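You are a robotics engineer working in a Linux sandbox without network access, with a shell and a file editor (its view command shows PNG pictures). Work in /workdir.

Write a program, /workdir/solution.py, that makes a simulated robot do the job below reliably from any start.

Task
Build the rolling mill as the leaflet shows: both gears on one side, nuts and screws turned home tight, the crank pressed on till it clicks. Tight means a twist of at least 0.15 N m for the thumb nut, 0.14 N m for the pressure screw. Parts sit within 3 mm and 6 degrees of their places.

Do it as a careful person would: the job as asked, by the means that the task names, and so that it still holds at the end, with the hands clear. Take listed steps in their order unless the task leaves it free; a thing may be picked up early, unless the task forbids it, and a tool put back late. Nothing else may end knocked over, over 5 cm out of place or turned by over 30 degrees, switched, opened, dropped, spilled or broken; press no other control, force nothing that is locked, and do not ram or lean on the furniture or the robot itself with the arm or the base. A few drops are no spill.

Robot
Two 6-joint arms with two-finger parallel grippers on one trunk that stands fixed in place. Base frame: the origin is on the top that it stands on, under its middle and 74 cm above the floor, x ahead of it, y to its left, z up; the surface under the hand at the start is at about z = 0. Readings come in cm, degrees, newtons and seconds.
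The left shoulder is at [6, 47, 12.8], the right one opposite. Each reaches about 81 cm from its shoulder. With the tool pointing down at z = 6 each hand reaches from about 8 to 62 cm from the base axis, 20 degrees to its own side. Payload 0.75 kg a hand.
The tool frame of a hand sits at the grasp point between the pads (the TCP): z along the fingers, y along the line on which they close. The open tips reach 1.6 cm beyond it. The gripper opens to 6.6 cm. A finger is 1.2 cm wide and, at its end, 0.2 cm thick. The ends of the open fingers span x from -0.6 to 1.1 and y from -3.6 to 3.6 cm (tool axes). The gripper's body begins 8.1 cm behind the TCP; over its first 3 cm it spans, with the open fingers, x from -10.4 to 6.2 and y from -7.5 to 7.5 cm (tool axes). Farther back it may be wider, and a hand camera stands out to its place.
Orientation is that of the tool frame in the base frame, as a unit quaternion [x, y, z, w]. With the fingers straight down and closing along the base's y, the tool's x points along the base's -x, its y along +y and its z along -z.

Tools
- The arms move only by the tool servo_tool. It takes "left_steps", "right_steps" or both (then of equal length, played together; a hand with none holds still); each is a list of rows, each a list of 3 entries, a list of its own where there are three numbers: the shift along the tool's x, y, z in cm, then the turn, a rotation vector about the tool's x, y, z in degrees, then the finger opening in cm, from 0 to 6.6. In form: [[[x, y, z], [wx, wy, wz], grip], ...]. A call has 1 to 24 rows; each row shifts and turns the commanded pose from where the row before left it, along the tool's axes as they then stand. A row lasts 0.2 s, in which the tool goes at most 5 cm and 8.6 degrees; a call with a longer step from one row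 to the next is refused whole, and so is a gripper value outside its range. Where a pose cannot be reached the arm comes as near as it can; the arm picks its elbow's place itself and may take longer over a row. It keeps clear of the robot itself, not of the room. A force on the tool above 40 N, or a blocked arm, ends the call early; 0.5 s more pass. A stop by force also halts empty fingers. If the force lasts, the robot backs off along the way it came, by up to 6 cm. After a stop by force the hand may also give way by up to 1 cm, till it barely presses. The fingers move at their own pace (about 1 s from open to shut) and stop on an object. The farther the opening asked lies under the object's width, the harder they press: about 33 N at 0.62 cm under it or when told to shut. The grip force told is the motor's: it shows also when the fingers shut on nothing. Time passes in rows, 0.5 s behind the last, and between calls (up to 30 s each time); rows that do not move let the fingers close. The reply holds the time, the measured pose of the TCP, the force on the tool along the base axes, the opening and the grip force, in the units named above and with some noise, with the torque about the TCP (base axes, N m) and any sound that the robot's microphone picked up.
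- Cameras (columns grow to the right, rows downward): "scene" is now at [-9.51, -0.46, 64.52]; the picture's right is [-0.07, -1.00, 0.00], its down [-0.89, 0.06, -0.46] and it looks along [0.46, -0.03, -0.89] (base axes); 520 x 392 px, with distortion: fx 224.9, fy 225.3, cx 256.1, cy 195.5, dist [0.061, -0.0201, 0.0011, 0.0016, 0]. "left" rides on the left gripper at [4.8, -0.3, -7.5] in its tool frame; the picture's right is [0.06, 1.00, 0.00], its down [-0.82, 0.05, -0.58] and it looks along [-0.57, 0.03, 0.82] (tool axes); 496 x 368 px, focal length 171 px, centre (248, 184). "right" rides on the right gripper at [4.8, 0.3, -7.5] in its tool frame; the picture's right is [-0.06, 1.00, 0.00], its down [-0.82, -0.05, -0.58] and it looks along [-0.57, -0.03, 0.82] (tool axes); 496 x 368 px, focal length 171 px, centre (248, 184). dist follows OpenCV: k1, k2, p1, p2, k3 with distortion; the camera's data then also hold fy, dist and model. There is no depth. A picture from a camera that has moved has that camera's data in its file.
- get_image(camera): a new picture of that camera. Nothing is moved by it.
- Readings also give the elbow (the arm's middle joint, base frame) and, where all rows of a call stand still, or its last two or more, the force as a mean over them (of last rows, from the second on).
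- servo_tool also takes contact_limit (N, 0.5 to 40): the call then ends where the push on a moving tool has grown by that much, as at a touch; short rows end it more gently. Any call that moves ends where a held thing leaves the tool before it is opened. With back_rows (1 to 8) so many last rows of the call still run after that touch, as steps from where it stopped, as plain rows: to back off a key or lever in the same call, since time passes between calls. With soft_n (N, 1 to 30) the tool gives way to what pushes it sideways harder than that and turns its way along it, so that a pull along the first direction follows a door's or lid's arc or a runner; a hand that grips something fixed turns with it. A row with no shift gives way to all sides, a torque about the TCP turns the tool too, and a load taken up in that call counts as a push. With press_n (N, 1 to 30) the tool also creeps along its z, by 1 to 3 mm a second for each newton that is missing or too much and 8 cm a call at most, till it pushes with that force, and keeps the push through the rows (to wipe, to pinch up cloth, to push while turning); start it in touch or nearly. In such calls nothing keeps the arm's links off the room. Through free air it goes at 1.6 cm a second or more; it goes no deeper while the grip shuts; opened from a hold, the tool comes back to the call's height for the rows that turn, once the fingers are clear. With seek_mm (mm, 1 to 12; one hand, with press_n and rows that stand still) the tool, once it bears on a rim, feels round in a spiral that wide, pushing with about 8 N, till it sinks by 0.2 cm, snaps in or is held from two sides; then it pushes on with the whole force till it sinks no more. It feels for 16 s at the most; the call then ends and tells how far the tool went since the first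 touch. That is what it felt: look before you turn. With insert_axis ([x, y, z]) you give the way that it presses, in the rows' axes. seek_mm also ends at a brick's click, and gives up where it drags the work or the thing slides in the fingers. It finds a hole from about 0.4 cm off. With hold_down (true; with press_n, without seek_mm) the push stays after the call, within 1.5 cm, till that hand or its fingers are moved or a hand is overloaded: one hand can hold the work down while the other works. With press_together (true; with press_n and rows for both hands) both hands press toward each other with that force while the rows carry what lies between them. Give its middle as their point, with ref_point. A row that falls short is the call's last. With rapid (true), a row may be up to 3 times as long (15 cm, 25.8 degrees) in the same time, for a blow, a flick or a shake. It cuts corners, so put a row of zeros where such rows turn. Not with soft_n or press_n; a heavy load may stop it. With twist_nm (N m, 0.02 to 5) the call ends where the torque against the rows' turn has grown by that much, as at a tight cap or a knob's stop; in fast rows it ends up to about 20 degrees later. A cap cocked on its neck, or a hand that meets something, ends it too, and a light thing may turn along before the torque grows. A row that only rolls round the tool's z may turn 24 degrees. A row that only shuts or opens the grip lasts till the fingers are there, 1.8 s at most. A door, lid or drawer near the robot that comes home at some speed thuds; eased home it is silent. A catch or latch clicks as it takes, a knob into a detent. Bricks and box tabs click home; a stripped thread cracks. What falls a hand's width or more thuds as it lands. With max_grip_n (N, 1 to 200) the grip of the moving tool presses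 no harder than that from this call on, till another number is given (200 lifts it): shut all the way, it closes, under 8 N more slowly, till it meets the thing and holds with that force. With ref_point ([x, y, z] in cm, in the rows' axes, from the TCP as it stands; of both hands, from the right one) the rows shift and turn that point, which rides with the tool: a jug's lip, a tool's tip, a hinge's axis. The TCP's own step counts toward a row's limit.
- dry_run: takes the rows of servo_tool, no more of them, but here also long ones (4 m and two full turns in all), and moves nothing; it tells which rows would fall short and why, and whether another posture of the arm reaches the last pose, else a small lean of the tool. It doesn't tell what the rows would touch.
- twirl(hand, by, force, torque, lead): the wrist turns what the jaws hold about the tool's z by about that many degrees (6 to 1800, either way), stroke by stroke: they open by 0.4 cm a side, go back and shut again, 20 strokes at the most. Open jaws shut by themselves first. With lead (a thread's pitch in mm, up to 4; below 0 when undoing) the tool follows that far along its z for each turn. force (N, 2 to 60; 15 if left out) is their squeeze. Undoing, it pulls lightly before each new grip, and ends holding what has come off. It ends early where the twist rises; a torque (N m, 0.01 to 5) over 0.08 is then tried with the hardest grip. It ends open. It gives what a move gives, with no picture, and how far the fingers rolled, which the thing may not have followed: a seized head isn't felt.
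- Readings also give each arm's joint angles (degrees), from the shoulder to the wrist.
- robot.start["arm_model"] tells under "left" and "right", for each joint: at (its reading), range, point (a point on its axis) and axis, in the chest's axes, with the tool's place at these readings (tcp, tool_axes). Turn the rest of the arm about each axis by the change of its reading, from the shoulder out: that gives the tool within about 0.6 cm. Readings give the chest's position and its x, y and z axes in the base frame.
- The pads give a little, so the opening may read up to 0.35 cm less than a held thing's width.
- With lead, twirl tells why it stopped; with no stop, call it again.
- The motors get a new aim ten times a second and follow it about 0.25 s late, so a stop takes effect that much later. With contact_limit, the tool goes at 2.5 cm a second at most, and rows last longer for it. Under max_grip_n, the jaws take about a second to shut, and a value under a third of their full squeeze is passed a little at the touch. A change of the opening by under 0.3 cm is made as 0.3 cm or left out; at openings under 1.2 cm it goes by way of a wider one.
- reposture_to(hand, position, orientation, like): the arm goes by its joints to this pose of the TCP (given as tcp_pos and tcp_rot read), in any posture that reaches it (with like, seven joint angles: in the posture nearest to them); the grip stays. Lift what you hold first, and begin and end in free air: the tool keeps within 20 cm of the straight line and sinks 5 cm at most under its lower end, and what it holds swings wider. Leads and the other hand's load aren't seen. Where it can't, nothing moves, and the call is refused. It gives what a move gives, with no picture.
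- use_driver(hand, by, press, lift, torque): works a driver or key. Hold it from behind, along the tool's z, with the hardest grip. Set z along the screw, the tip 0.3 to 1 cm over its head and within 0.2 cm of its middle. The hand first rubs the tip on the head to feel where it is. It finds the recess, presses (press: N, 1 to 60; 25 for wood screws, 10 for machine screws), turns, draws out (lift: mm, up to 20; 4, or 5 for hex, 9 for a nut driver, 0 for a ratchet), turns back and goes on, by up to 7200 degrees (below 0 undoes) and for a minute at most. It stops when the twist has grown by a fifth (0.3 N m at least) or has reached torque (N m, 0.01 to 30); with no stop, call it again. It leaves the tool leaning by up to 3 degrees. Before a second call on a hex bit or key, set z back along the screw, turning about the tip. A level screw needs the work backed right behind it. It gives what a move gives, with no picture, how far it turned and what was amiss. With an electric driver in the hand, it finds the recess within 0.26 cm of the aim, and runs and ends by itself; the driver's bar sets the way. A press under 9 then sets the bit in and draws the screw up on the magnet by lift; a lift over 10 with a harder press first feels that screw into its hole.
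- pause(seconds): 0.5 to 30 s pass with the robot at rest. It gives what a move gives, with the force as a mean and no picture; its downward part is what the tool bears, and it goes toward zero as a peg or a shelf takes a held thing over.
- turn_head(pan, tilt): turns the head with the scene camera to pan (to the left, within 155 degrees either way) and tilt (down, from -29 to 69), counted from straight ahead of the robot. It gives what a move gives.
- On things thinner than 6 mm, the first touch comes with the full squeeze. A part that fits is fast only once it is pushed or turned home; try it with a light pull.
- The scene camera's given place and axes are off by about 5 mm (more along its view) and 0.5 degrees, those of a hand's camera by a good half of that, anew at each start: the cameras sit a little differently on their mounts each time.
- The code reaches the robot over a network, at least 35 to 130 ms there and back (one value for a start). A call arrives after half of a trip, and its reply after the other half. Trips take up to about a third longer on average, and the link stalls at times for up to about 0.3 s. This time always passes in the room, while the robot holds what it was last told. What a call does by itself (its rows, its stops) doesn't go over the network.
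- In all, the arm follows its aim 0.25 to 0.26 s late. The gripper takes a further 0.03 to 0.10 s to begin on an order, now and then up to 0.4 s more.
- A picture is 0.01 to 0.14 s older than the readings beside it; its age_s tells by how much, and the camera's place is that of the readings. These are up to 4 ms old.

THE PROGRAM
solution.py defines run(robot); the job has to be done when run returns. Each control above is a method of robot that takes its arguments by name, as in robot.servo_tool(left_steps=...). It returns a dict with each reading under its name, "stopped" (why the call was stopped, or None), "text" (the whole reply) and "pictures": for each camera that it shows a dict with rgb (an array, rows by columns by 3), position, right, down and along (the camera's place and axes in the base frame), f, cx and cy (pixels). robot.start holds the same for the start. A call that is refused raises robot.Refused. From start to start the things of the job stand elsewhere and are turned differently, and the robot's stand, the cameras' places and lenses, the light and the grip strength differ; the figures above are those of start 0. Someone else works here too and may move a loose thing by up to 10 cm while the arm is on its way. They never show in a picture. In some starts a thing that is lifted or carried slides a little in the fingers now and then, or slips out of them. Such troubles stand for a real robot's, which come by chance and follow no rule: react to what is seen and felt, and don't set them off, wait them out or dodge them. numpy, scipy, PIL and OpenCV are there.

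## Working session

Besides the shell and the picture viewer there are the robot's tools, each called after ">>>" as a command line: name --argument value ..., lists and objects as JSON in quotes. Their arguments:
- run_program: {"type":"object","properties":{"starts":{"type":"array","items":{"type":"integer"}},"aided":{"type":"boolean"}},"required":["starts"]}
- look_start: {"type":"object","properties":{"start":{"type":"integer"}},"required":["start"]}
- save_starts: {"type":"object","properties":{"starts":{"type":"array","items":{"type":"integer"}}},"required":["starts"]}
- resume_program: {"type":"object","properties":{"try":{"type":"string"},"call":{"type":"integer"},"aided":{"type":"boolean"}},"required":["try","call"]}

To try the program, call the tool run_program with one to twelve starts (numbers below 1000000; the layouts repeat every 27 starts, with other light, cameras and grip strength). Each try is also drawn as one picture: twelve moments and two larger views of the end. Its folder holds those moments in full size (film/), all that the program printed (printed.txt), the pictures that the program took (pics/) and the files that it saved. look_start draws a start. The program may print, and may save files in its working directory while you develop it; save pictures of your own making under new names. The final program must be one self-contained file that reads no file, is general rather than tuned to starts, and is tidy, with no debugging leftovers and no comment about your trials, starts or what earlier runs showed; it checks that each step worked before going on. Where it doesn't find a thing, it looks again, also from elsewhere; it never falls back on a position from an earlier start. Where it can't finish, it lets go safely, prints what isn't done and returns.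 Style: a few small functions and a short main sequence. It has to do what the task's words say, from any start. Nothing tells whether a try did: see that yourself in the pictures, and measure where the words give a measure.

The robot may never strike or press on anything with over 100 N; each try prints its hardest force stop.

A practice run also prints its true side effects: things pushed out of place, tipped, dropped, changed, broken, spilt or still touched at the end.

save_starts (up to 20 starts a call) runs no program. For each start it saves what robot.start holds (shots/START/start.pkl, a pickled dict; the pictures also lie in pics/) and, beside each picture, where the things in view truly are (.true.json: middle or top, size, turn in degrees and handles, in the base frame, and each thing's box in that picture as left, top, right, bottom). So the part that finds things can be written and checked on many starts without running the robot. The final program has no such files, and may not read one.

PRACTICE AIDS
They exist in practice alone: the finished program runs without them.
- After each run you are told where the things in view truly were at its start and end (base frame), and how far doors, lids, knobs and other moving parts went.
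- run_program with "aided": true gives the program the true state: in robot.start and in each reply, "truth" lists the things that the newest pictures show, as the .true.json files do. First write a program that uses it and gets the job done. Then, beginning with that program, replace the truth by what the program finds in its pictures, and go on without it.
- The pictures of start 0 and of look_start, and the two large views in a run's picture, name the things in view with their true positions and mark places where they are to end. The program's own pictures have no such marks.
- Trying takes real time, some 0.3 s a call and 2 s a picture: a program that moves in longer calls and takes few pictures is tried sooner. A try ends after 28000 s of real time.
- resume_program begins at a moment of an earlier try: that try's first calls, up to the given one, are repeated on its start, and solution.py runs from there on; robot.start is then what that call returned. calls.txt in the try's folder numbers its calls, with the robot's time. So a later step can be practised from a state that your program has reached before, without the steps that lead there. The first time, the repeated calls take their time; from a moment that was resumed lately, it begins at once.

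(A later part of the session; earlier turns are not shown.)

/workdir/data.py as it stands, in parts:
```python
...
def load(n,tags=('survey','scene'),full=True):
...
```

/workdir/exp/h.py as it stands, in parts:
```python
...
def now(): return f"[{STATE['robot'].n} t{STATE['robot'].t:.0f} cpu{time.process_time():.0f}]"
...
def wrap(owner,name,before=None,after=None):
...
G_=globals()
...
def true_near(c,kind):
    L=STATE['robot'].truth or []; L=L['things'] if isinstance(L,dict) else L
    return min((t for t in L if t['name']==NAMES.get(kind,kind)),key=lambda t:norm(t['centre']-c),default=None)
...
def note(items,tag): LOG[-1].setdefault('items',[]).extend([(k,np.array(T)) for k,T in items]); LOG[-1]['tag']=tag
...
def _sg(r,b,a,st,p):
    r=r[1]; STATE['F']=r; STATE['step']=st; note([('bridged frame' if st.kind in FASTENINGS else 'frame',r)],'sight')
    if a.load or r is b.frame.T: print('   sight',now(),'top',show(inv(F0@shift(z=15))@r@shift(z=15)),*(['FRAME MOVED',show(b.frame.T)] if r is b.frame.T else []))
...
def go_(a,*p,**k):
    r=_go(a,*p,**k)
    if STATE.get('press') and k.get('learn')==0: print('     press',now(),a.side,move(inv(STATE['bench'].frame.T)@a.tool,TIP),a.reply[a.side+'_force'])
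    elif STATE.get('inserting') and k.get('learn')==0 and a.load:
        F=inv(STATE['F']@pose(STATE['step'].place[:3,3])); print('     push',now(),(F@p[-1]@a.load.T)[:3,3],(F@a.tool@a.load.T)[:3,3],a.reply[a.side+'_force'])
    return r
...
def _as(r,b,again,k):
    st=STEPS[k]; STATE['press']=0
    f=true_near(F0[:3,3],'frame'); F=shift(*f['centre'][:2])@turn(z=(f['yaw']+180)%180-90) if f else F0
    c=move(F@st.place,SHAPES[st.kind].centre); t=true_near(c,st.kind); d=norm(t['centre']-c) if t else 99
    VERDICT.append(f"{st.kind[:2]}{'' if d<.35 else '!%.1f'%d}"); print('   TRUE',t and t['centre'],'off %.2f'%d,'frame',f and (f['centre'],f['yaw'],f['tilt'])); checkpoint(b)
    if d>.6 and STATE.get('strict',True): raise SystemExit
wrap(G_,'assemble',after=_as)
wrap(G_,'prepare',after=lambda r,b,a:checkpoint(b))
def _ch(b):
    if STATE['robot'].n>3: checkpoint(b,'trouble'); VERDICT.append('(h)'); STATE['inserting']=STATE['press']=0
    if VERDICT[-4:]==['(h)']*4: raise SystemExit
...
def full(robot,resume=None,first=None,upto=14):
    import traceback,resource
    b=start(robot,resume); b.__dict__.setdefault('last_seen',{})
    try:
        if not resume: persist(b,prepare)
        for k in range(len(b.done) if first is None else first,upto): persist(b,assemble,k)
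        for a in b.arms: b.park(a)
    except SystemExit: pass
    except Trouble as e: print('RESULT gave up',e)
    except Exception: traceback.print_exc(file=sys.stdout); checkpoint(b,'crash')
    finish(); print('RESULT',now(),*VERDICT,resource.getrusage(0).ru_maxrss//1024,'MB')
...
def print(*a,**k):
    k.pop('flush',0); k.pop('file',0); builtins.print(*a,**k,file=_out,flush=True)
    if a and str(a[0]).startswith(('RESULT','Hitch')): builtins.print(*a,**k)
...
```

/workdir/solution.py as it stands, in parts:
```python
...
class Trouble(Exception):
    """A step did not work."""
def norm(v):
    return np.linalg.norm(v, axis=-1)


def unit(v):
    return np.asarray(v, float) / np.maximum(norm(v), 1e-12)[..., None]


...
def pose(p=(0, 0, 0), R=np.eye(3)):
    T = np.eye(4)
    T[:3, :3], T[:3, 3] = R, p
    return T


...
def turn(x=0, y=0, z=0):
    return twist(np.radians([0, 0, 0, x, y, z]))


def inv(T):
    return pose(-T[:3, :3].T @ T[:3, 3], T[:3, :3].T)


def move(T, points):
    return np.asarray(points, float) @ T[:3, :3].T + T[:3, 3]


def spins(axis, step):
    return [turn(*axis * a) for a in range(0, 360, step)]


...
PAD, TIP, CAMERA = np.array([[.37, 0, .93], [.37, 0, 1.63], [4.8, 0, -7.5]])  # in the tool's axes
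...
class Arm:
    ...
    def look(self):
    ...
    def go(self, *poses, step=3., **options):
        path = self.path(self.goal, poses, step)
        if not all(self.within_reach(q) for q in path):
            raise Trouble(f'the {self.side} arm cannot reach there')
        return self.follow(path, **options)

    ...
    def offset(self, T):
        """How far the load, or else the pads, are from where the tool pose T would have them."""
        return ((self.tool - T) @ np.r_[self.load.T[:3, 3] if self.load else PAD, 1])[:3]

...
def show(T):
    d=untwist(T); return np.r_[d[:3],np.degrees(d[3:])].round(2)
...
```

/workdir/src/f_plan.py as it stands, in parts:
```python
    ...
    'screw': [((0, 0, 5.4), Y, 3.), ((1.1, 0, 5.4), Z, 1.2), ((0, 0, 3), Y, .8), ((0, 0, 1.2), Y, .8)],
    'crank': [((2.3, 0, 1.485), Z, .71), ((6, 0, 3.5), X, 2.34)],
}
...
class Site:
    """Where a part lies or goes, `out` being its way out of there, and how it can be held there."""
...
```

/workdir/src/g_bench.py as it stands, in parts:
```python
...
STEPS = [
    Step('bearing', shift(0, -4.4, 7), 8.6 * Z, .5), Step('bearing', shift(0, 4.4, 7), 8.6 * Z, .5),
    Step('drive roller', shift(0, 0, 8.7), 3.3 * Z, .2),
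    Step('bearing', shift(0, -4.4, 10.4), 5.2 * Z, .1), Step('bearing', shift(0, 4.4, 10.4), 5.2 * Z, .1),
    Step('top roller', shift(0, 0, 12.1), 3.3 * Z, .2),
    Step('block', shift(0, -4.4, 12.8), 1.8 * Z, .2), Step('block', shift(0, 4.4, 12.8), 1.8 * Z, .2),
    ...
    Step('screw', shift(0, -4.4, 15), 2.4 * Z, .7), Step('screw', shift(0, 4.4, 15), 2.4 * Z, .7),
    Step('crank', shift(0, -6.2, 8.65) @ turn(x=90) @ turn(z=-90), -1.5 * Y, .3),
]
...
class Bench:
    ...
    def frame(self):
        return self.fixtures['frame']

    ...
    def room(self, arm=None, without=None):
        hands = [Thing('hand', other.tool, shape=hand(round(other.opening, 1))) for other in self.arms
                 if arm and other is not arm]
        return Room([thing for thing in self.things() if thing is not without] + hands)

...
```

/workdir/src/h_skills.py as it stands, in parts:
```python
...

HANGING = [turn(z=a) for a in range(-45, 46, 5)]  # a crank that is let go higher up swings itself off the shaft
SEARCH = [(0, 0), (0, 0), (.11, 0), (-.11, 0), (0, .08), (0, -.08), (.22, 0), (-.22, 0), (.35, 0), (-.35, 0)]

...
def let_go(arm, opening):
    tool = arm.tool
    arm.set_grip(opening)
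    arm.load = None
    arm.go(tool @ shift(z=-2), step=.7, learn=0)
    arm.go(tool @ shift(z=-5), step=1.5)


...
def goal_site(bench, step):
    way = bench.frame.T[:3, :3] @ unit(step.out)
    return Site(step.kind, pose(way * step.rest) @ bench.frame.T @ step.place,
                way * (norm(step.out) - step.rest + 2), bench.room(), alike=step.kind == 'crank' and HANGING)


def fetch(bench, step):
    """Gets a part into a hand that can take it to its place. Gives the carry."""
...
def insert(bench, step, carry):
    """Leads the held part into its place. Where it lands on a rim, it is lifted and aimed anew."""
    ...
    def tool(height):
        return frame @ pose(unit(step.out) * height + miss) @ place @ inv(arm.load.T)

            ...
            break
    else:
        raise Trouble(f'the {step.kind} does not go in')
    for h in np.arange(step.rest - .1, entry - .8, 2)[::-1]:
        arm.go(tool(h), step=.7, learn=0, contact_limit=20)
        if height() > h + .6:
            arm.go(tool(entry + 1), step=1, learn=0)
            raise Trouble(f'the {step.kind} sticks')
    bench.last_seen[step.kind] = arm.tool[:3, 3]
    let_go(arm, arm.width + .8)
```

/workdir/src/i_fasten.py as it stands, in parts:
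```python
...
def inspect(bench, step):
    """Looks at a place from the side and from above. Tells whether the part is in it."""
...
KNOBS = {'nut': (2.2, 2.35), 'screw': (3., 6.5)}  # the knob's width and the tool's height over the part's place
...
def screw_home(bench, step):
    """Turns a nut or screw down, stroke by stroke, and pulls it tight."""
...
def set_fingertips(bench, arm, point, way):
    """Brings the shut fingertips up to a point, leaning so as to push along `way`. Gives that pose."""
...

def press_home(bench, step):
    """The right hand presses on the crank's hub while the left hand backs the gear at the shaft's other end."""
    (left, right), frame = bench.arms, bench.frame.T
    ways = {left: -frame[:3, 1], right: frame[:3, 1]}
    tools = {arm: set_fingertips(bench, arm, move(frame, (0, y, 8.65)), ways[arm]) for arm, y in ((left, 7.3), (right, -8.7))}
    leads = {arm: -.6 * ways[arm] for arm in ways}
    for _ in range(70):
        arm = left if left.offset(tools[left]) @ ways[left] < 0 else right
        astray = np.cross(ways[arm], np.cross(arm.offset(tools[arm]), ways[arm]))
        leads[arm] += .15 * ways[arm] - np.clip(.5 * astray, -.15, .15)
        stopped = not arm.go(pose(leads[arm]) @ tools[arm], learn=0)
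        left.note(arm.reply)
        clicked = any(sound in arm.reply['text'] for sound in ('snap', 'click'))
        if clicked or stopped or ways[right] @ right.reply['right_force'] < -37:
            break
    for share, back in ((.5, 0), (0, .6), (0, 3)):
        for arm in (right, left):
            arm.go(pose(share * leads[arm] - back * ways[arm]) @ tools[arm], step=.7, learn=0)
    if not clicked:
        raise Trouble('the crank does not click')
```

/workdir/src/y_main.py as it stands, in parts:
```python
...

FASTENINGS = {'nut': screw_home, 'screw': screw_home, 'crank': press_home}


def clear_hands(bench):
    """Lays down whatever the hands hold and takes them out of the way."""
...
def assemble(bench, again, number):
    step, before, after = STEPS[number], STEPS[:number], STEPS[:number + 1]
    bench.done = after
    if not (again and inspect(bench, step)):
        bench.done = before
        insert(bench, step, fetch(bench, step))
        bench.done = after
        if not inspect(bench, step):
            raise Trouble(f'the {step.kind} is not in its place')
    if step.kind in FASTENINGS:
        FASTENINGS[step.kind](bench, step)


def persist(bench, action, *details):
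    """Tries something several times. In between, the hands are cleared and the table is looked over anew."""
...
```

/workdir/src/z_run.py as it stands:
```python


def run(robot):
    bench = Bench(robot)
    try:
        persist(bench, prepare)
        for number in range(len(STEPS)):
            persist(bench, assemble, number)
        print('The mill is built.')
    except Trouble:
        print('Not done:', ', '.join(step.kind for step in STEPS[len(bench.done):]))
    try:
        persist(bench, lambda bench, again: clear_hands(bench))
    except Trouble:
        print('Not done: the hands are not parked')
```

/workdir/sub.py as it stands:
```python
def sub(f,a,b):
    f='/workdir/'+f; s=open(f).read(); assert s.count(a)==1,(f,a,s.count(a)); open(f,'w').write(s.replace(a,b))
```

```bash
cd /workdir; cp -r src old/src_036; cat > ed.py <<'E'
from sub import sub
sub('src/f_plan.py',"""    'crank': [((2.3, 0, 1.485), Z, .71), ((6, 0, 3.5), X, 2.34)],""","""    'crank': [((2.3, 0, 1.485), Z, .71)],""")
sub('src/h_skills.py',"""HANGING = [turn(z=a) for a in range(-45, 46, 5)]  # a crank that is let go higher up swings itself off the shaft
""","")
sub('src/h_skills.py',"""    way = bench.frame.T[:3, :3] @ unit(step.out)
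    return Site(step.kind, pose(way * step.rest) @ bench.frame.T @ step.place,
                way * (norm(step.out) - step.rest + 2), bench.room(), alike=step.kind == 'crank' and HANGING)
""","""    way = bench.frame.T[:3, :3] @ unit(step.out)
    return Site(step.kind, pose(way * step.rest) @ bench.frame.T @ step.place, way * (norm(step.out) - step.rest + 2),
                bench.room(), *([(0,), spins(Z, 5)] if step.kind == 'crank' else []))
""")
sub('src/g_bench.py',"""-1.5 * Y, .3),""","""-1.5 * Y, .1),""")
sub('src/h_skills.py',"""    bench.last_seen[step.kind] = arm.tool[:3, 3]
    let_go(arm, arm.width + .8)
""","""    bench.last_seen[step.kind] = arm.tool[:3, 3]
    return tool(0)
""")
s=open('src/i_fasten.py').read()
s=s[:s.index('def press_home')]+'''def press_home(bench, holder, home):
    """One hand presses the crank on while the other backs the gear at the shaft's far end. Tells whether it clicks."""
    backer, way = next(arm for arm in bench.arms if arm is not holder), bench.frame.T[:3, 1]
    ways = {backer: -way, holder: way}
    tools = {backer: set_fingertips(bench, backer, move(bench.frame.T, (0, 7.3, 8.65)), -way), holder: home}
    leads = {backer: .6 * way, holder: 0 * way}
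    for _ in range(70):
        arm = backer if backer.offset(tools[backer]) @ way > 0 else holder
        astray = np.cross(way, np.cross(arm.offset(tools[arm]), way))
        leads[arm] += .15 * ways[arm] - np.clip(.5 * astray, -.15, .15)
        stopped = not arm.go(pose(leads[arm]) @ tools[arm], learn=0)
        backer.note(arm.reply)
        clicked = any(sound in arm.reply['text'] for sound in ('snap', 'click'))
        if clicked or stopped or way @ holder.reply[holder.side + '_force'] < -37:
            break
    for share, back in ((.5, 0), (0, .4)):
        for arm in (holder, backer):
            arm.go(pose(share * leads[arm] - back * ways[arm]) @ tools[arm], step=.7, learn=0)
    for arm in [backer] if clicked else bench.arms:
        arm.go(pose(-3 * ways[arm]) @ tools[arm], step=.7, learn=0)
    return clicked
'''
open('src/i_fasten.py','w').write(s)
sub('src/y_main.py',"""FASTENINGS = {'nut': screw_home, 'screw': screw_home, 'crank': press_home}


""","")
sub('src/y_main.py',"""        insert(bench, step, fetch(bench, step))
        bench.done = after
        if not inspect(bench, step):
            raise Trouble(f'the {step.kind} is not in its place')
    if step.kind in FASTENINGS:
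        FASTENINGS[step.kind](bench, step)
""","""        carry = fetch(bench, step)
        insert(bench, step, carry)
        let_go(carry.arm, carry.arm.width + .8)
        bench.done = after
        if not inspect(bench, step):
            raise Trouble(f'the {step.kind} is not in its place')
    if step.kind in KNOBS:
        screw_home(bench, step)


def fit_crank(bench, again):
    \"\"\"A loose crank slides off its shaft, so it stays in the hand till it has clicked.\"\"\"
    if len(bench.done) < len(STEPS):
        carry = fetch(bench, STEPS[-1])
        if not press_home(bench, carry.arm, insert(bench, STEPS[-1], carry)):
            raise Trouble('the crank does not click')
        bench.done = STEPS
        let_go(carry.arm, carry.arm.width + .8)
""")
sub('src/z_run.py',"""range(len(STEPS)):
            persist(bench, assemble, number)
""","""range(len(STEPS) - 1):
            persist(bench, assemble, number)
        persist(bench, fit_crank)
""")
sub('exp/h.py',"st.kind in FASTENINGS","st.kind in ('nut','screw','crank')")
sub('exp/h.py',"persist(b,assemble,k)\n","persist(b,assemble,k) if k<13 else persist(b,fit_crank)\n")
sub('exp/h.py',"wrap(G_,'assemble',after=_as)\n","wrap(G_,'assemble',after=_as)\ndef _fc(r,b,again): b.robot.pause(seconds=3); b.arms[1].look(); _as(r,b,again,13)\nwrap(G_,'fit_crank',after=_fc)\n")
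sub('exp/h.py',"""print('     press',now(),a.side,move(inv(STATE['bench'].frame.T)@a.tool,TIP),a.reply[a.side+'_force'])""",
"""
        t=None
        if a.load and STATE.get('watch'): a.look(); t=true_near(a.tool[:3,3],'crank')
        print('     press',now(),a.side,show(inv(STATE['bench'].frame.T)@a.tool@a.load.T) if a.load else move(inv(STATE['bench'].frame.T)@a.tool,TIP),a.reply[a.side+'_force'],a.opening,*([t['centre'],t['yaw'],t['tilt']] if t else []))""")
E
python3 ed.py; cat > exp/e18.py <<'E'
def run(robot):
    STATE['watch']=1
    full(robot,resume='036_start7/c968.pkl')
E
./build.sh exp/h.py exp/e18.py; grep -n "press'" -A3 solution.py | head -20
```

```text
1566:    if STATE.get('press') and k.get('learn')==0: 
1567-        t=None
1568-        if a.load and STATE.get('watch'): a.look(); t=true_near(a.tool[:3,3],'crank')
1569:        print('     press',now(),a.side,show(inv(STATE['bench'].frame.T)@a.tool@a.load.T) if a.load else move(inv(STATE['bench'].frame.T)@a.tool,TIP),a.reply[a.side+'_force'],a.opening,*([t['centre'],t['yaw'],t['tilt']] if t else []))
1570-    elif STATE.get('inserting') and k.get('learn')==0 and a.load:
1571-        F=inv(STATE['F']@pose(STATE['step'].place[:3,3])); print('     push',now(),(F@p[-1]@a.load.T)[:3,3],(F@a.tool@a.load.T)[:3,3],a.reply[a.side+'_force'])
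1572-    return r
--
1578:    st=STEPS[k]; STATE['press']=0
1579-    f=true_near(F0[:3,3],'frame'); F=shift(*f['centre'][:2])@turn(z=(f['yaw']+180)%180-90) if f else F0
1580-    c=move(F@st.place,SHAPES[st.kind].centre); t=true_near(c,st.kind); d=norm(t['centre']-c) if t else 99
1581-    VERDICT.append(f"{st.kind[:2]}{'' if d<.35 else '!%.1f'%d}"); print('   TRUE',t and t['centre'],'off %.2f'%d,'frame',f and (f['centre'],f['yaw'],f['tilt'])); checkpoint(b)
--
1588:    if STATE['robot'].n>3: checkpoint(b,'trouble'); VERDICT.append('(h)'); STATE['inserting']=STATE['press']=0
1589-    if VERDICT[-4:]==['(h)']*4: raise SystemExit
1590-wrap(G_,'clear_hands',before=_ch)
1591-def full(robot,resume=None,first=None,upto=14):
```

>>> resume_program --try "036_start7" --call 968 --aided true

```text
start 7: the program ran to its end; ended at 1884 s after 64 calls; force stops 0; side effects: none; picture: runs/037_start7/film.png
truly, at the start (base frame, cm): bronze bearing middle [4.2, -11.3, 2.3], turned 45.0 degrees; bronze bearing middle [4.7, -22.7, 2.5], turned -97.0 degrees; bronze bearing middle [3.8, -29.5, 2.5], turned -97.0 degrees; bronze bearing middle [10.7, -17.6, 2.5], turned -171.0 degrees; pressure block middle [11.4, -23.6, 1.9], turned -97.0 degrees; pressure block middle [10.6, -30.3, 1.9], turned -97.0 degrees; drive roller middle [3.2, 25.5, 2.9], turned -64.0 degrees; top roller middle [9.6, 27.2, 2.9], turned -66.0 degrees; mill bridge middle [18.1, 32.3, 1.7], turned 62.0 degrees; thumb nut middle [21.1, -15.5, 1.5], turned -71.0 degrees; pressure screw middle [27.3, -14.1, 1.0], turned 81.0 degrees; thumb nut middle [17.7, -22.3, 1.5], turned 83.0 degrees; pressure screw middle [23.6, -24.3, 3.8], turned 83.0 degrees; mill crank middle [20.3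, -31.0, 2.0], turned -7.0 degrees; fittings board middle [14.1, -23.9, 1.5], turned -97.0 degrees; roller board middle [11.6, 26.7, 1.6], turned -84.0 degrees
truly, at the end (base frame, cm): bronze bearing middle [17.5, 6.4, 8.7], turned 90.0 degrees; bronze bearing middle [17.5, -2.4, 12.2], turned 90.0 degrees; bronze bearing middle [17.5, 6.4, 12.2], turned -90.0 degrees; bronze bearing middle [17.5, -2.4, 8.7], turned 90.0 degrees; pressure block middle [17.5, -2.4, 14.0], turned -91.0 degrees; pressure block middle [17.5, 6.4, 14.0], turned 90.0 degrees; drive roller middle [17.5, 1.6, 8.6], turned -180.0 degrees; top roller middle [17.5, 2.8, 12.0], turned -132.0 degrees; mill bridge middle [17.5, 2.0, 16.5], turned 90.0 degrees; thumb nut middle [14.9, 6.4, 17.7], turned -108.0 degrees; pressure screw middle [17.5, 6.4, 18.1], turned -178.0 degrees; pressure screw middle [17.6, -2.4, 18.1], turned 140.0 degrees; mill crank middle [18.2, -8.0, 5.7], turned 0.0 degrees; mill frame middle [17.5, 2.0, 8.9], turned -90.0 degrees; roller board middle [11.6, 26.7, 1.6], turned -84.0 degrees; fittings board middle [14.1, -23.9, 1.5], turned -97.0 degrees
RESULT [1032 t1884 cpu19] cr!0.7 174 MB
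```

```bash
cd /workdir; cut -c1-190 runs/037_start7/log.txt
```

```text
  examined [976 t1816 cpu10] right crank [ 20.3  -30.78   2.07] up [-0.  1. -0.] 0.67 3
  pick [976 t1816 cpu17] right crank lean 30>45 cost 4.3 to [17.5  -4.13  8.65]
   load [985 t1835 cpu17] moved [ 0.03  0.07  0.04  0.35  0.27 -0.9 ] est [ 20.36 -30.7    6.06] tilt 90.2 TRUE [20.3, -31.0, 6.0] 90 -7.0
   picked [985 t1835 cpu17] 0.74 vs plan [ 0.06  0.03  0.04  0.35  0.27 -0.93]
   load [988 t1839 cpu17] moved [ 0.02  0.04 -0.    0.25  0.02 -0.24] est [ 20.58 -10.17   7.99] tilt 90.4 TRUE [20.6, -10.4, 7.9] 90 0.0
   sight [988 t1839 cpu19] top [-0.02  0.27  0.02  0.    0.14  0.53]
   aimed [994 t1851 cpu19] [-0.03 -0.04 -0.03]
     push [995 t1852 cpu19] [ 0.   -1.35 -0.  ] [ 0.03 -1.35  0.05] [-4.0, -6.1, -1.5]
     push [996 t1853 cpu19] [ 0.  -0.7 -0. ] [-0.09 -0.82  0.09] [-3.5, -4.5, -0.4]
     push [997 t1854 cpu19] [ 0.  0. -0.] [-0.03 -0.14  0.04] [-5.4, -9.5, 0.6]
     press [1001 t1862 cpu19] left [-0.03  8.14  8.72] [-1.2, 3.6, -0.1] 0.0
     press [1002 t1862 cpu19] left [0.06 7.94 8.75] [-1.7, 3.3, -0.9] 0.0
     press [1003 t1863 cpu19] left [0.04 7.91 8.62] [-2.6, 5.7, -0.5] 0.0
     press [1004 t1864 cpu19] left [0.06 7.92 8.47] [-2.5, 7.7, 0.0] 0.0
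     press [1005 t1865 cpu19] left [0.11 7.87 8.5 ] [-1.9, 7.8, -0.4] 0.0
     press [1006 t1866 cpu19] left [0.08 7.87 8.45] [-1.6, 10.5, -0.7] 0.0
     press [1007 t1866 cpu19] left [0.1  7.85 8.47] [-1.5, 12.0, -1.6] 0.0
     press [1008 t1867 cpu19] left [0.06 7.83 8.43] [-2.0, 14.4, -1.8] 0.0
     press [1009 t1868 cpu19] left [0.11 7.81 8.43] [-1.9, 15.7, -0.9] 0.0
     press [1010 t1869 cpu19] left [0.18 7.75 8.54] [-2.0, 19.2, -0.5] 0.0
     press [1012 t1869 cpu19] right [  0.01  -6.36   8.69  89.04  12.83 -11.38] [-5.5, -14.9, 0.9] 0.74 [20.5, -8.0, 7.8] 1.0 90
     press [1014 t1870 cpu19] right [  0.02  -6.37   8.69  88.91  12.97 -11.47] [-6.1, -16.3, 2.0] 0.74 [20.5, -8.0, 7.8] 1.0 90
     press [1016 t1871 cpu19] right [  0.05  -6.37   8.68  88.59  13.47 -11.51] [-7.5, -19.7, 3.1] 0.74 [20.5, -8.0, 7.8] 1.0 90
     press [1018 t1872 cpu19] right [  0.04  -6.35   8.67  88.54  13.66 -11.31] [-9.0, -23.1, 2.4] 0.74 [20.6, -8.0, 7.8] 1.0 90
   ! [1019 t1873 cpu19] servo_tool None heard: snap
     press [1020 t1873 cpu19] right [  0.04  -6.27   8.67  88.4   13.58 -11.37] [-8.8, -25.9, 3.6] 0.74 [20.5, -7.9, 7.8] 1.0 90
     press [1022 t1873 cpu19] right [  0.03  -6.26   8.66  88.82  12.86 -11.33] [3.3, -2.6, 2.4] 0.74 [20.5, -7.9, 7.8] 1.0 90
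     press [1023 t1874 cpu19] left [0.01 7.66 8.69] [1.8, 2.2, 0.5] 0.0
     press [1025 t1875 cpu19] right [  0.01  -6.34   8.71  89.62  12.19 -11.68] [5.8, 8.2, 0.4] 0.74 [20.5, -8.0, 7.8] 0.0 90
     press [1026 t1876 cpu19] left [-0.07  8.05  8.87] [2.4, -4.4, -0.6] 0.0
     press [1027 t1878 cpu19] left [-0.08 10.68  8.96] [2.1, -3.5, -0.6] 0.0
   let go [1027 t1878 cpu19] [ -0.01  -6.44   8.69  89.69  11.7  -11.96] [5.8, 8.2, 0.4]
     press [1029 t1880 cpu19] right [ 3.05 -7.7   9.08] [-6.0, -5.0, 0.5] 1.54
   TRUE [18.2, -8.0, 5.7] off 0.72 frame ([17.5, 2.0, 8.9], -90.0, 0)
== checkpoint 14 [1032 t1884 cpu19]
RESULT [1032 t1884 cpu19] cr!0.7 174 MB
```

```bash
cd /workdir; sed -n 84,102p runs/036_start7/log.txt | cut -c1-190; echo; sed -n 82,122p runs/036_start13/log.txt | cut -c1-190; echo; sed -n 84,95p runs/036_start6/log.txt | cut -c1-190; sed -n 140,210p runs/036_start6/log.txt | cut -c1-190
```

```text
  pick [263 t489 cpu134] right bearing lean 30>30 cost 3.2 to [17.49  6.57 10.5 ]
   load [272 t508 cpu134] moved [ 0.09 -0.07 -0.09  0.    0.    0.  ] est [  4.1  -29.5    6.27] tilt 0.7 TRUE [3.8, -29.6, 6.4] 0 -97.0
   picked [272 t508 cpu134] 2.65 vs plan [ 0.05 -0.07 -0.12  0.    0.17  0.  ]
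   load [280 t522 cpu135] moved [ 0.01 -0.01 -0.02  0.    0.    0.  ] est [17.56  6.43 18.12] tilt 0.4 TRUE [17.5, 6.2, 18.2] 0 -89.0
   sight [280 t522 cpu136] top [ 0.06  0.12 -0.02 -0.02  0.06 -0.21]
   aimed [281 t524 cpu136] [ 0.02  0.01 -0.02]
     push [282 t525 cpu136] [0.   0.   5.05] [0.03 0.02 5.19] [0.2, 10.3, 0.6]
     push [283 t526 cpu136] [0.  0.  4.4] [0.02 0.05 4.93] [-0.2, 13.5, 2.6]
     push [284 t527 cpu136] [-0.   0.   6.1] [-0.01 -0.11  6.7 ] [0.4, -10.3, -5.6]
   load [286 t528 cpu137] moved [-0.01 -0.01 -0.02  0.    0.    0.  ] est [17.63  6.35 18.98] tilt 0.8 TRUE [17.6, 6.2, 19.1] 1 -90.0
   sight [286 t528 cpu137] top [ 0.05  0.13  0.    0.   -0.02 -0.24]
   aimed [298 t550 cpu137] [-0.07  0.05 -0.1 ]
     push [299 t550 cpu137] [0.   0.   5.05] [-0.07  0.14  4.95] [0.8, 13.6, 1.4]
     push [300 t551 cpu137] [-0.  -0.   4.4] [-0.06  0.13  4.79] [-1.7, 13.0, 3.0]
     push [301 t552 cpu137] [ 0. -0.  4.] [-0.06  0.15  4.75] [0.4, 12.6, 4.7]
     push [302 t553 cpu137] [0.  0.  6.2] [-0.09 -0.02  6.62] [0.0, -10.6, -4.6]
   TROUBLE in insert [302 t553 cpu137] the bearing sticks
   TROUBLE in assemble [302 t553 cpu137] the bearing sticks
Hitch: the bearing sticks

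     push [301 t547 cpu135] [-0.    0.    5.05] [ 0.04 -0.08  5.13] [1.2, 15.9, 2.4]
     push [302 t548 cpu135] [-0.   0.   4.4] [ 0.03 -0.04  4.97] [0.0, 13.1, 5.2]
     push [303 t549 cpu135] [-0.   0.   6.1] [-0.04 -0.21  6.86] [0.7, -12.4, -5.7]
   load [305 t550 cpu136] moved [-0.   -0.   -0.01 -0.   -0.   -0.  ] est [17.34  6.6  18.98] tilt 1.0 TRUE [17.1, 6.4, 19.1] 8 -91.0
   sight [305 t550 cpu136] top [-0.02  0.17  0.03  0.1   0.   -0.05]
   aimed [311 t561 cpu137] [ 0.03 -0.02 -0.01]
     push [312 t562 cpu137] [-0.   -0.    5.05] [0.02 0.02 5.  ] [0.3, 15.1, 1.8]
     push [313 t563 cpu137] [-0.   0.   4.4] [ 0.04 -0.04  5.01] [0.4, 13.7, 4.4]
     push [314 t564 cpu137] [0.  0.  6.1] [ 0.02 -0.15  6.74] [-0.2, -11.4, -6.5]
   load [316 t565 cpu137] moved [ 0.1  -0.03 -0.24 -0.   -2.61 -0.  ] est [17.33  6.64 18.74] tilt 2.7 TRUE [17.0, 6.4, 19.0] 12 -91.0
   sight [316 t565 cpu138] top [-0.01  0.17  0.03  0.11  0.   -0.14]
   aimed [322 t577 cpu138] [ 0.05 -0.02 -0.02]
     push [323 t578 cpu138] [-0.11  0.    5.05] [-0.07  0.07  5.19] [-0.2, 14.3, 2.2]
     push [324 t578 cpu138] [-0.11  0.    4.4 ] [-0.09  0.06  4.84] [0.9, 14.2, 3.7]
     push [325 t579 cpu138] [-0.11  0.    4.  ] [-0.09  0.06  4.85] [0.4, 14.1, 6.5]
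     push [326 t580 cpu138] [-0.11  0.    6.2 ] [-0.13 -0.04  6.83] [0.5, -11.6, -5.9]
   TROUBLE in insert [326 t580 cpu138] the bearing sticks
   TROUBLE in assemble [326 t580 cpu138] the bearing sticks
Hitch: the bearing sticks
== checkpoint trouble [326 t580 cpu138]
  set aside [326 t580 cpu138] right
   let go [336 t600 cpu142] [  21.47  -21.47    0.41    0.22    0.53 -179.8 ] [0.2, 0.1, 0.1]
overview [341 t609 cpu142] frame [17.49  2.19  0.27] 0.78 fittings board [ 15.87 -23.95  -1.85] 0.64 roller board [11.83 21.35  8.07] 0.58 leaflet [ 46.82   5.37 -12.15] 0.38
   seat [347 t617 cpu146] bearing 3 h1.79 c0.08 ([17.5, 6.4, 8.7], 90.0, 0)
   JUDGE 3.40 False 
survey [370 t657 cpu150] cra[ 22.7 -30.6   1.9]0.48 bri[18.1 25.9  1.6]0.68 top[ 9.7 21.9  2.8]0.53 nut[  8.6 -11.4   0.8]0.68 nut[ 19.3 -22.    2. ]0.60 blo[ 12.  -25.5   2. ]0.47 blo[ 14.4
  examined [380 t679 cpu158] right bearing [ 38.36 -19.23   1.66] up [ 0. -0.  1.] 0.56 3
  pick [380 t679 cpu164] right bearing lean 30>30 cost 4.8 to [17.47  6.59 10.5 ]
   load [391 t702 cpu165] moved [-0.01  0.01 -0.    0.    0.    0.  ] est [ 38.5  -19.39   5.57] tilt 0.7 TRUE [38.5, -19.4, 5.6] 1 -86.0
   picked [391 t702 cpu165] 2.65 vs plan [0.07 0.01 0.07 0.   0.03 0.  ]
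   load [396 t711 cpu166] moved [ 0.02  0.   -0.02  0.    0.    0.  ] est [17.43  6.75 17.57] tilt 0.6 TRUE [17.3, 6.7, 17.5] 1 -89.0
   sight [396 t711 cpu167] top [ 0.03  0.06  0.02 -0.23  0.07 -0.07]
   aimed [401 t720 cpu167] [-0.02  0.03  0.15]
     push [402 t721 cpu167] [ 0.   -0.    5.05] [-0.    0.03  5.06] [0.6, 14.2, 2.5]
     push [403 t722 cpu167] [0.  0.  4.4] [0.06 0.02 4.35] [0.6, 14.0, 1.8]
     push [404 t723 cpu167] [ 0. -0.  4.] [0.07 0.   3.83] [1.8, 14.8, 1.0]
     push [405 t724 cpu167] [ 0. -0.  2.] [0.07 0.02 2.07] [1.5, 15.4, 1.0]
     push [406 t726 cpu167] [0. 0. 0.] [0.06 0.05 0.15] [1.8, 14.6, 1.1]
   let go [406 t726 cpu167] [ 0.06  4.45 10.55  0.64 -0.02 -0.23] [1.8, 14.6, 1.1]
   seat [417 t742 cpu171] bearing 3 h0.02 c0.51 ([17.5, 6.4, 12.2], -90.0, 0)
   JUDGE 0.10 True 

   seat [255 t447 cpu107] drive roller 3 h-0.14 c0.50 ([17.5, 1.7, 8.6], 0.0, 90)
   JUDGE 0.12 True 
   TRUE [17.5, 1.7, 8.6] off 0.12 frame ([17.5, 2.0, 8.9], -90.0, 0)
== checkpoint 3 [255 t447 cpu107]
  examined [262 t464 cpu109] right bearing [  1.89 -22.99   2.49] up [-0.  0.  1.] 0.6 3
  pick [262 t464 cpu109] right bearing lean 0>0 cost 0.2 to [17.46 -2.35 10.5 ]
   ! [269 t474 cpu109] servo_tool stopped in row 3 (right hand): the held thing left the tool; the commanded pose is now the measured one stopped in row 3 (right hand): the held thing left t
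   TROUBLE in pick [269 t474 cpu109] the bearing has slipped
   TROUBLE in fetch [269 t474 cpu109] the bearing has slipped
   TROUBLE in assemble [269 t474 cpu109] the bearing has slipped
Hitch: the bearing has slipped
== checkpoint trouble [269 t474 cpu109]
     push [368 t624 cpu123] [ 0.   -0.08 -0.  ] [ 0.02 -0.01  0.19] [0.0, 0.6, 1.5]
   let go [368 t624 cpu123] [ 0.02 -4.41 10.59  0.22  0.14  0.08] [0.0, 0.6, 1.5]
   seat [378 t639 cpu126] bearing 3 h0.05 c0.48 ([17.5, -2.4, 12.2], 90.0, 0)
   JUDGE 0.10 True 
   TRUE [17.5, -2.4, 12.2] off 0.10 frame ([17.5, 2.0, 8.9], -90.0, 0)
== checkpoint 4 [378 t639 cpu126]
survey [414 t693 cpu129] cra[ 21.5 -29.1   2.1]0.63 bri[20.1 31.5  1.7]0.69 top[10.7 27.   3. ]0.48 nut[ 12.9 -18.4   1.5]0.74 nut[  4.2 -28.    1.5]0.72 blo[ 11.6 -29.4   1.8]0.59 blo[ 14. 
survey [450 t746 cpu133] cra[ 21.5 -29.1   2.1]0.63 bri[20.1 31.5  1.7]0.69 top[10.7 27.   3. ]0.48 nut[ 12.9 -18.4   1.5]0.74 nut[  4.2 -28.    1.5]0.72 blo[ 11.6 -29.4   1.8]0.59 blo[ 14. 
  examined [456 t765 cpu139] right bearing [  1.54 -23.04   2.5 ] up [-0.  0.  1.] 0.62 3
  pick [456 t765 cpu143] right bearing lean 30>30 cost 4.5 to [17.45  6.45 10.5 ]
   load [465 t780 cpu143] moved [-0.26  0.04 -0.22 -0.    1.48 -0.  ] est [  1.75 -23.31   6.34] tilt 1.8 TRUE [1.7, -23.2, 6.7] 0 88.0
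   picked [465 t780 cpu143] 2.64 vs plan [-0.24  0.04 -0.15 -0.    1.56 -0.  ]
   load [472 t793 cpu145] moved [ 0. -0. -0. -0. -0. -0.] est [17.2   6.7  18.43] tilt 1.3 TRUE [17.1, 6.7, 18.7] 3 89.0
   sight [472 t793 cpu146] top [ 0.02  0.01 -0.03  0.02 -0.2   0.04]
   aimed [477 t802 cpu146] [-0.03  0.   -0.12]
     push [478 t803 cpu146] [0.   0.   5.05] [-0.07 -0.02  5.02] [-0.8, 11.4, -0.5]
     push [479 t804 cpu146] [0.  0.  4.4] [-0.04  0.05  4.98] [-1.1, 13.0, 4.8]
     push [480 t805 cpu146] [0.  0.  6.1] [-0.15 -0.04  6.67] [0.0, -11.8, -5.0]
   load [482 t806 cpu146] moved [ 0.  0.  0. -0. -0. -0.] est [17.19  6.41 18.75] tilt 0.3 TRUE [17.1, 6.4, 19.0] 2 89.0
   sight [482 t806 cpu147] top [ 0.04  0.02 -0.02 -0.01 -0.25  0.  ]
   aimed [491 t823 cpu147] [ 0.03 -0.01  0.14]
     push [492 t824 cpu147] [-0.    0.    5.05] [0.03 0.05 5.08] [-1.5, 13.8, 0.8]
     push [493 t825 cpu147] [0.  0.  4.4] [0.25 0.04 4.73] [1.5, 13.9, 3.5]
     push [494 t825 cpu147] [0. 0. 4.] [0.3  0.02 4.69] [0.7, 12.1, 5.4]
     push [495 t827 cpu147] [0.  0.  6.2] [ 0.02 -0.08  6.59] [0.5, -11.5, -5.3]
   TROUBLE in insert [495 t827 cpu147] the bearing sticks
   TROUBLE in assemble [495 t827 cpu147] the bearing sticks
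Hitch: the bearing sticks
== checkpoint trouble [495 t827 cpu147]
  set aside [495 t827 cpu147] right
   let go [499 t835 cpu148] [  17.05  -18.5     0.32    0.46    0.8  -179.84] [0.2, 1.2, 1.2]
overview [505 t846 cpu150] frame [17.46  2.05  0.07] 0.71 fittings board [ 13.79 -23.46   6.51] 0.60 roller board [12.69 26.22  3.26] 0.55 leaflet [ 45.07  10.08 -10.34] 0.40
   seat [511 t856 cpu154] bearing 3 h1.81 c0.07 ([17.5, 6.4, 8.7], -90.0, 0)
   JUDGE 3.40 False 
survey [533 t896 cpu159] cra[ 21.5 -29.1   2.1]0.63 bri[20.1 31.5  1.7]0.69 top[10.7 27.   3. ]0.48 nut[ 12.9 -18.4   1.5]0.74 nut[  4.2 -28.    1.5]0.72 blo[ 11.6 -29.4   1.8]0.59 blo[ 14. 
  examined [543 t918 cpu165] right bearing [ 34.32 -16.4    1.82] up [0. 0. 1.] 0.61 3
  pick [543 t918 cpu169] right bearing lean 30>30 cost 4.5 to [17.45  6.45 10.5 ]
   load [554 t936 cpu170] moved [-0.43  0.09 -0.15 -0.    5.82 -0.  ] est [ 34.11 -16.66   5.01] tilt 4.9 TRUE [33.9, -16.5, 5.2] 1 90.0
   picked [554 t936 cpu170] 2.64 vs plan [-0.21  0.09 -0.35 -0.    5.42 -0.  ]
   load [559 t946 cpu171] moved [-0.   -0.01 -0.   -0.   -0.   -0.  ] est [17.34  6.57 17.61] tilt 0.6 TRUE [17.1, 6.6, 17.9] 6 87.0
   sight [559 t946 cpu172] top [ 0.04  0.04  0.03 -0.04 -0.17  0.02]
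   aimed [560 t948 cpu172] [ 0.02 -0.01 -0.05]
     push [561 t950 cpu172] [0.   0.   5.05] [-0.01  0.03  5.16] [0.2, 15.6, 1.8]
     push [562 t950 cpu172] [-0.   0.   4.4] [-0.02  0.02  4.8 ] [-0.3, 15.0, 3.7]
     push [563 t951 cpu172] [-0.  0.  4.] [-0.01  0.02  4.81] [0.0, 11.7, 5.1]
     push [564 t952 cpu172] [-0.   0.   6.2] [ 0.02 -0.    6.88] [-0.4, -12.0, -5.5]
   TROUBLE in insert [564 t952 cpu172] the bearing sticks
   TROUBLE in assemble [564 t952 cpu172] the bearing sticks
Hitch: the bearing sticks
== checkpoint trouble [564 t952 cpu172]
  set aside [564 t952 cpu172] right
   let go [570 t966 cpu174] [  17.03  -18.37    0.42    0.42    1.44 -179.78] [0.6, 1.2, 1.6]
overview [576 t976 cpu176] frame [17.46  2.05  0.07] 0.71 fittings board [ 13.79 -23.46   6.51] 0.60 roller board [12.69 26.22  3.26] 0.55 leaflet [ 45.07  10.08 -10.34] 0.40
   seat [582 t987 cpu180] bearing 3 h1.78 c0.06 ([17.5, 6.4, 8.7], -90.0, 0)
   JUDGE 3.40 False 
survey [604 t1027 cpu185] cra[ 21.5 -29.1   2.1]0.63 bri[20.1 31.5  1.7]0.69 top[10.7 27.   3. ]0.48 nut[ 12.9 -18.4   1.5]0.74 nut[  4.2 -28.    1.5]0.72 blo[ 11.6 -29.4   1.8]0.59 blo[ 14.
  examined [615 t1053 cpu192] right bearing [ 34.08 -16.21   1.85] up [-0. -0.  1.] 0.62 3
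  pick [615 t1053 cpu196] right bearing lean 30>30 cost 4.5 to [17.45  6.45 10.5 ]
   load [627 t1076 cpu196] moved [-0.11  0.01  0.04 -0.   -0.   -0.  ] est [ 34.21 -16.17   5.6 ] tilt 0.2 TRUE [34.2, -16.0, 5.6] 1 89.0
   picked [627 t1076 cpu196] 2.64 vs plan [-0.22  0.01  0.07 -0.   -0.06 -0.  ]
   load [632 t1085 cpu197] moved [-0.16 -0.   -0.16 -0.    2.02 -0.  ] est [17.58  6.57 17.46] tilt 2.5 TRUE [17.4, 6.6, 17.8] 1 89.0
   sight [632 t1085 cpu198] top [ 0.11 -0.   -0.03 -0.02 -0.13 -0.28]
   aimed [637 t1094 cpu198] [ 0.01  0.02 -0.12]
     push [638 t1095 cpu198] [-0.   -0.    5.05] [ 0.   -0.02  5.02] [-0.2, 13.5, 1.4]
     push [639 t1096 cpu198] [-0.   0.   4.4] [ 0.2 -0.   4.6] [-0.5, 13.4, 2.5]
     push [640 t1097 cpu198] [-0. -0.  4.] [0.2  0.   3.94] [-0.4, 15.3, 1.4]
     push [641 t1098 cpu198] [-0. -0.  2.] [0.19 0.02 2.27] [-0.1, 13.1, 2.4]
     push [642 t1100 cpu198] [-0. -0. -0.] [0.18 0.   0.48] [-1.2, 10.4, 0.1]
   let go [642 t1100 cpu198] [  0.18   4.4   10.88  -0.49  -0.49 179.96] [-1.2, 10.4, 0.1]
   seat [655 t1123 cpu203] bearing 3 h0.04 c0.49 ([17.5, 6.4, 12.2], 90.0, 0)
   JUDGE 0.10 True 
```

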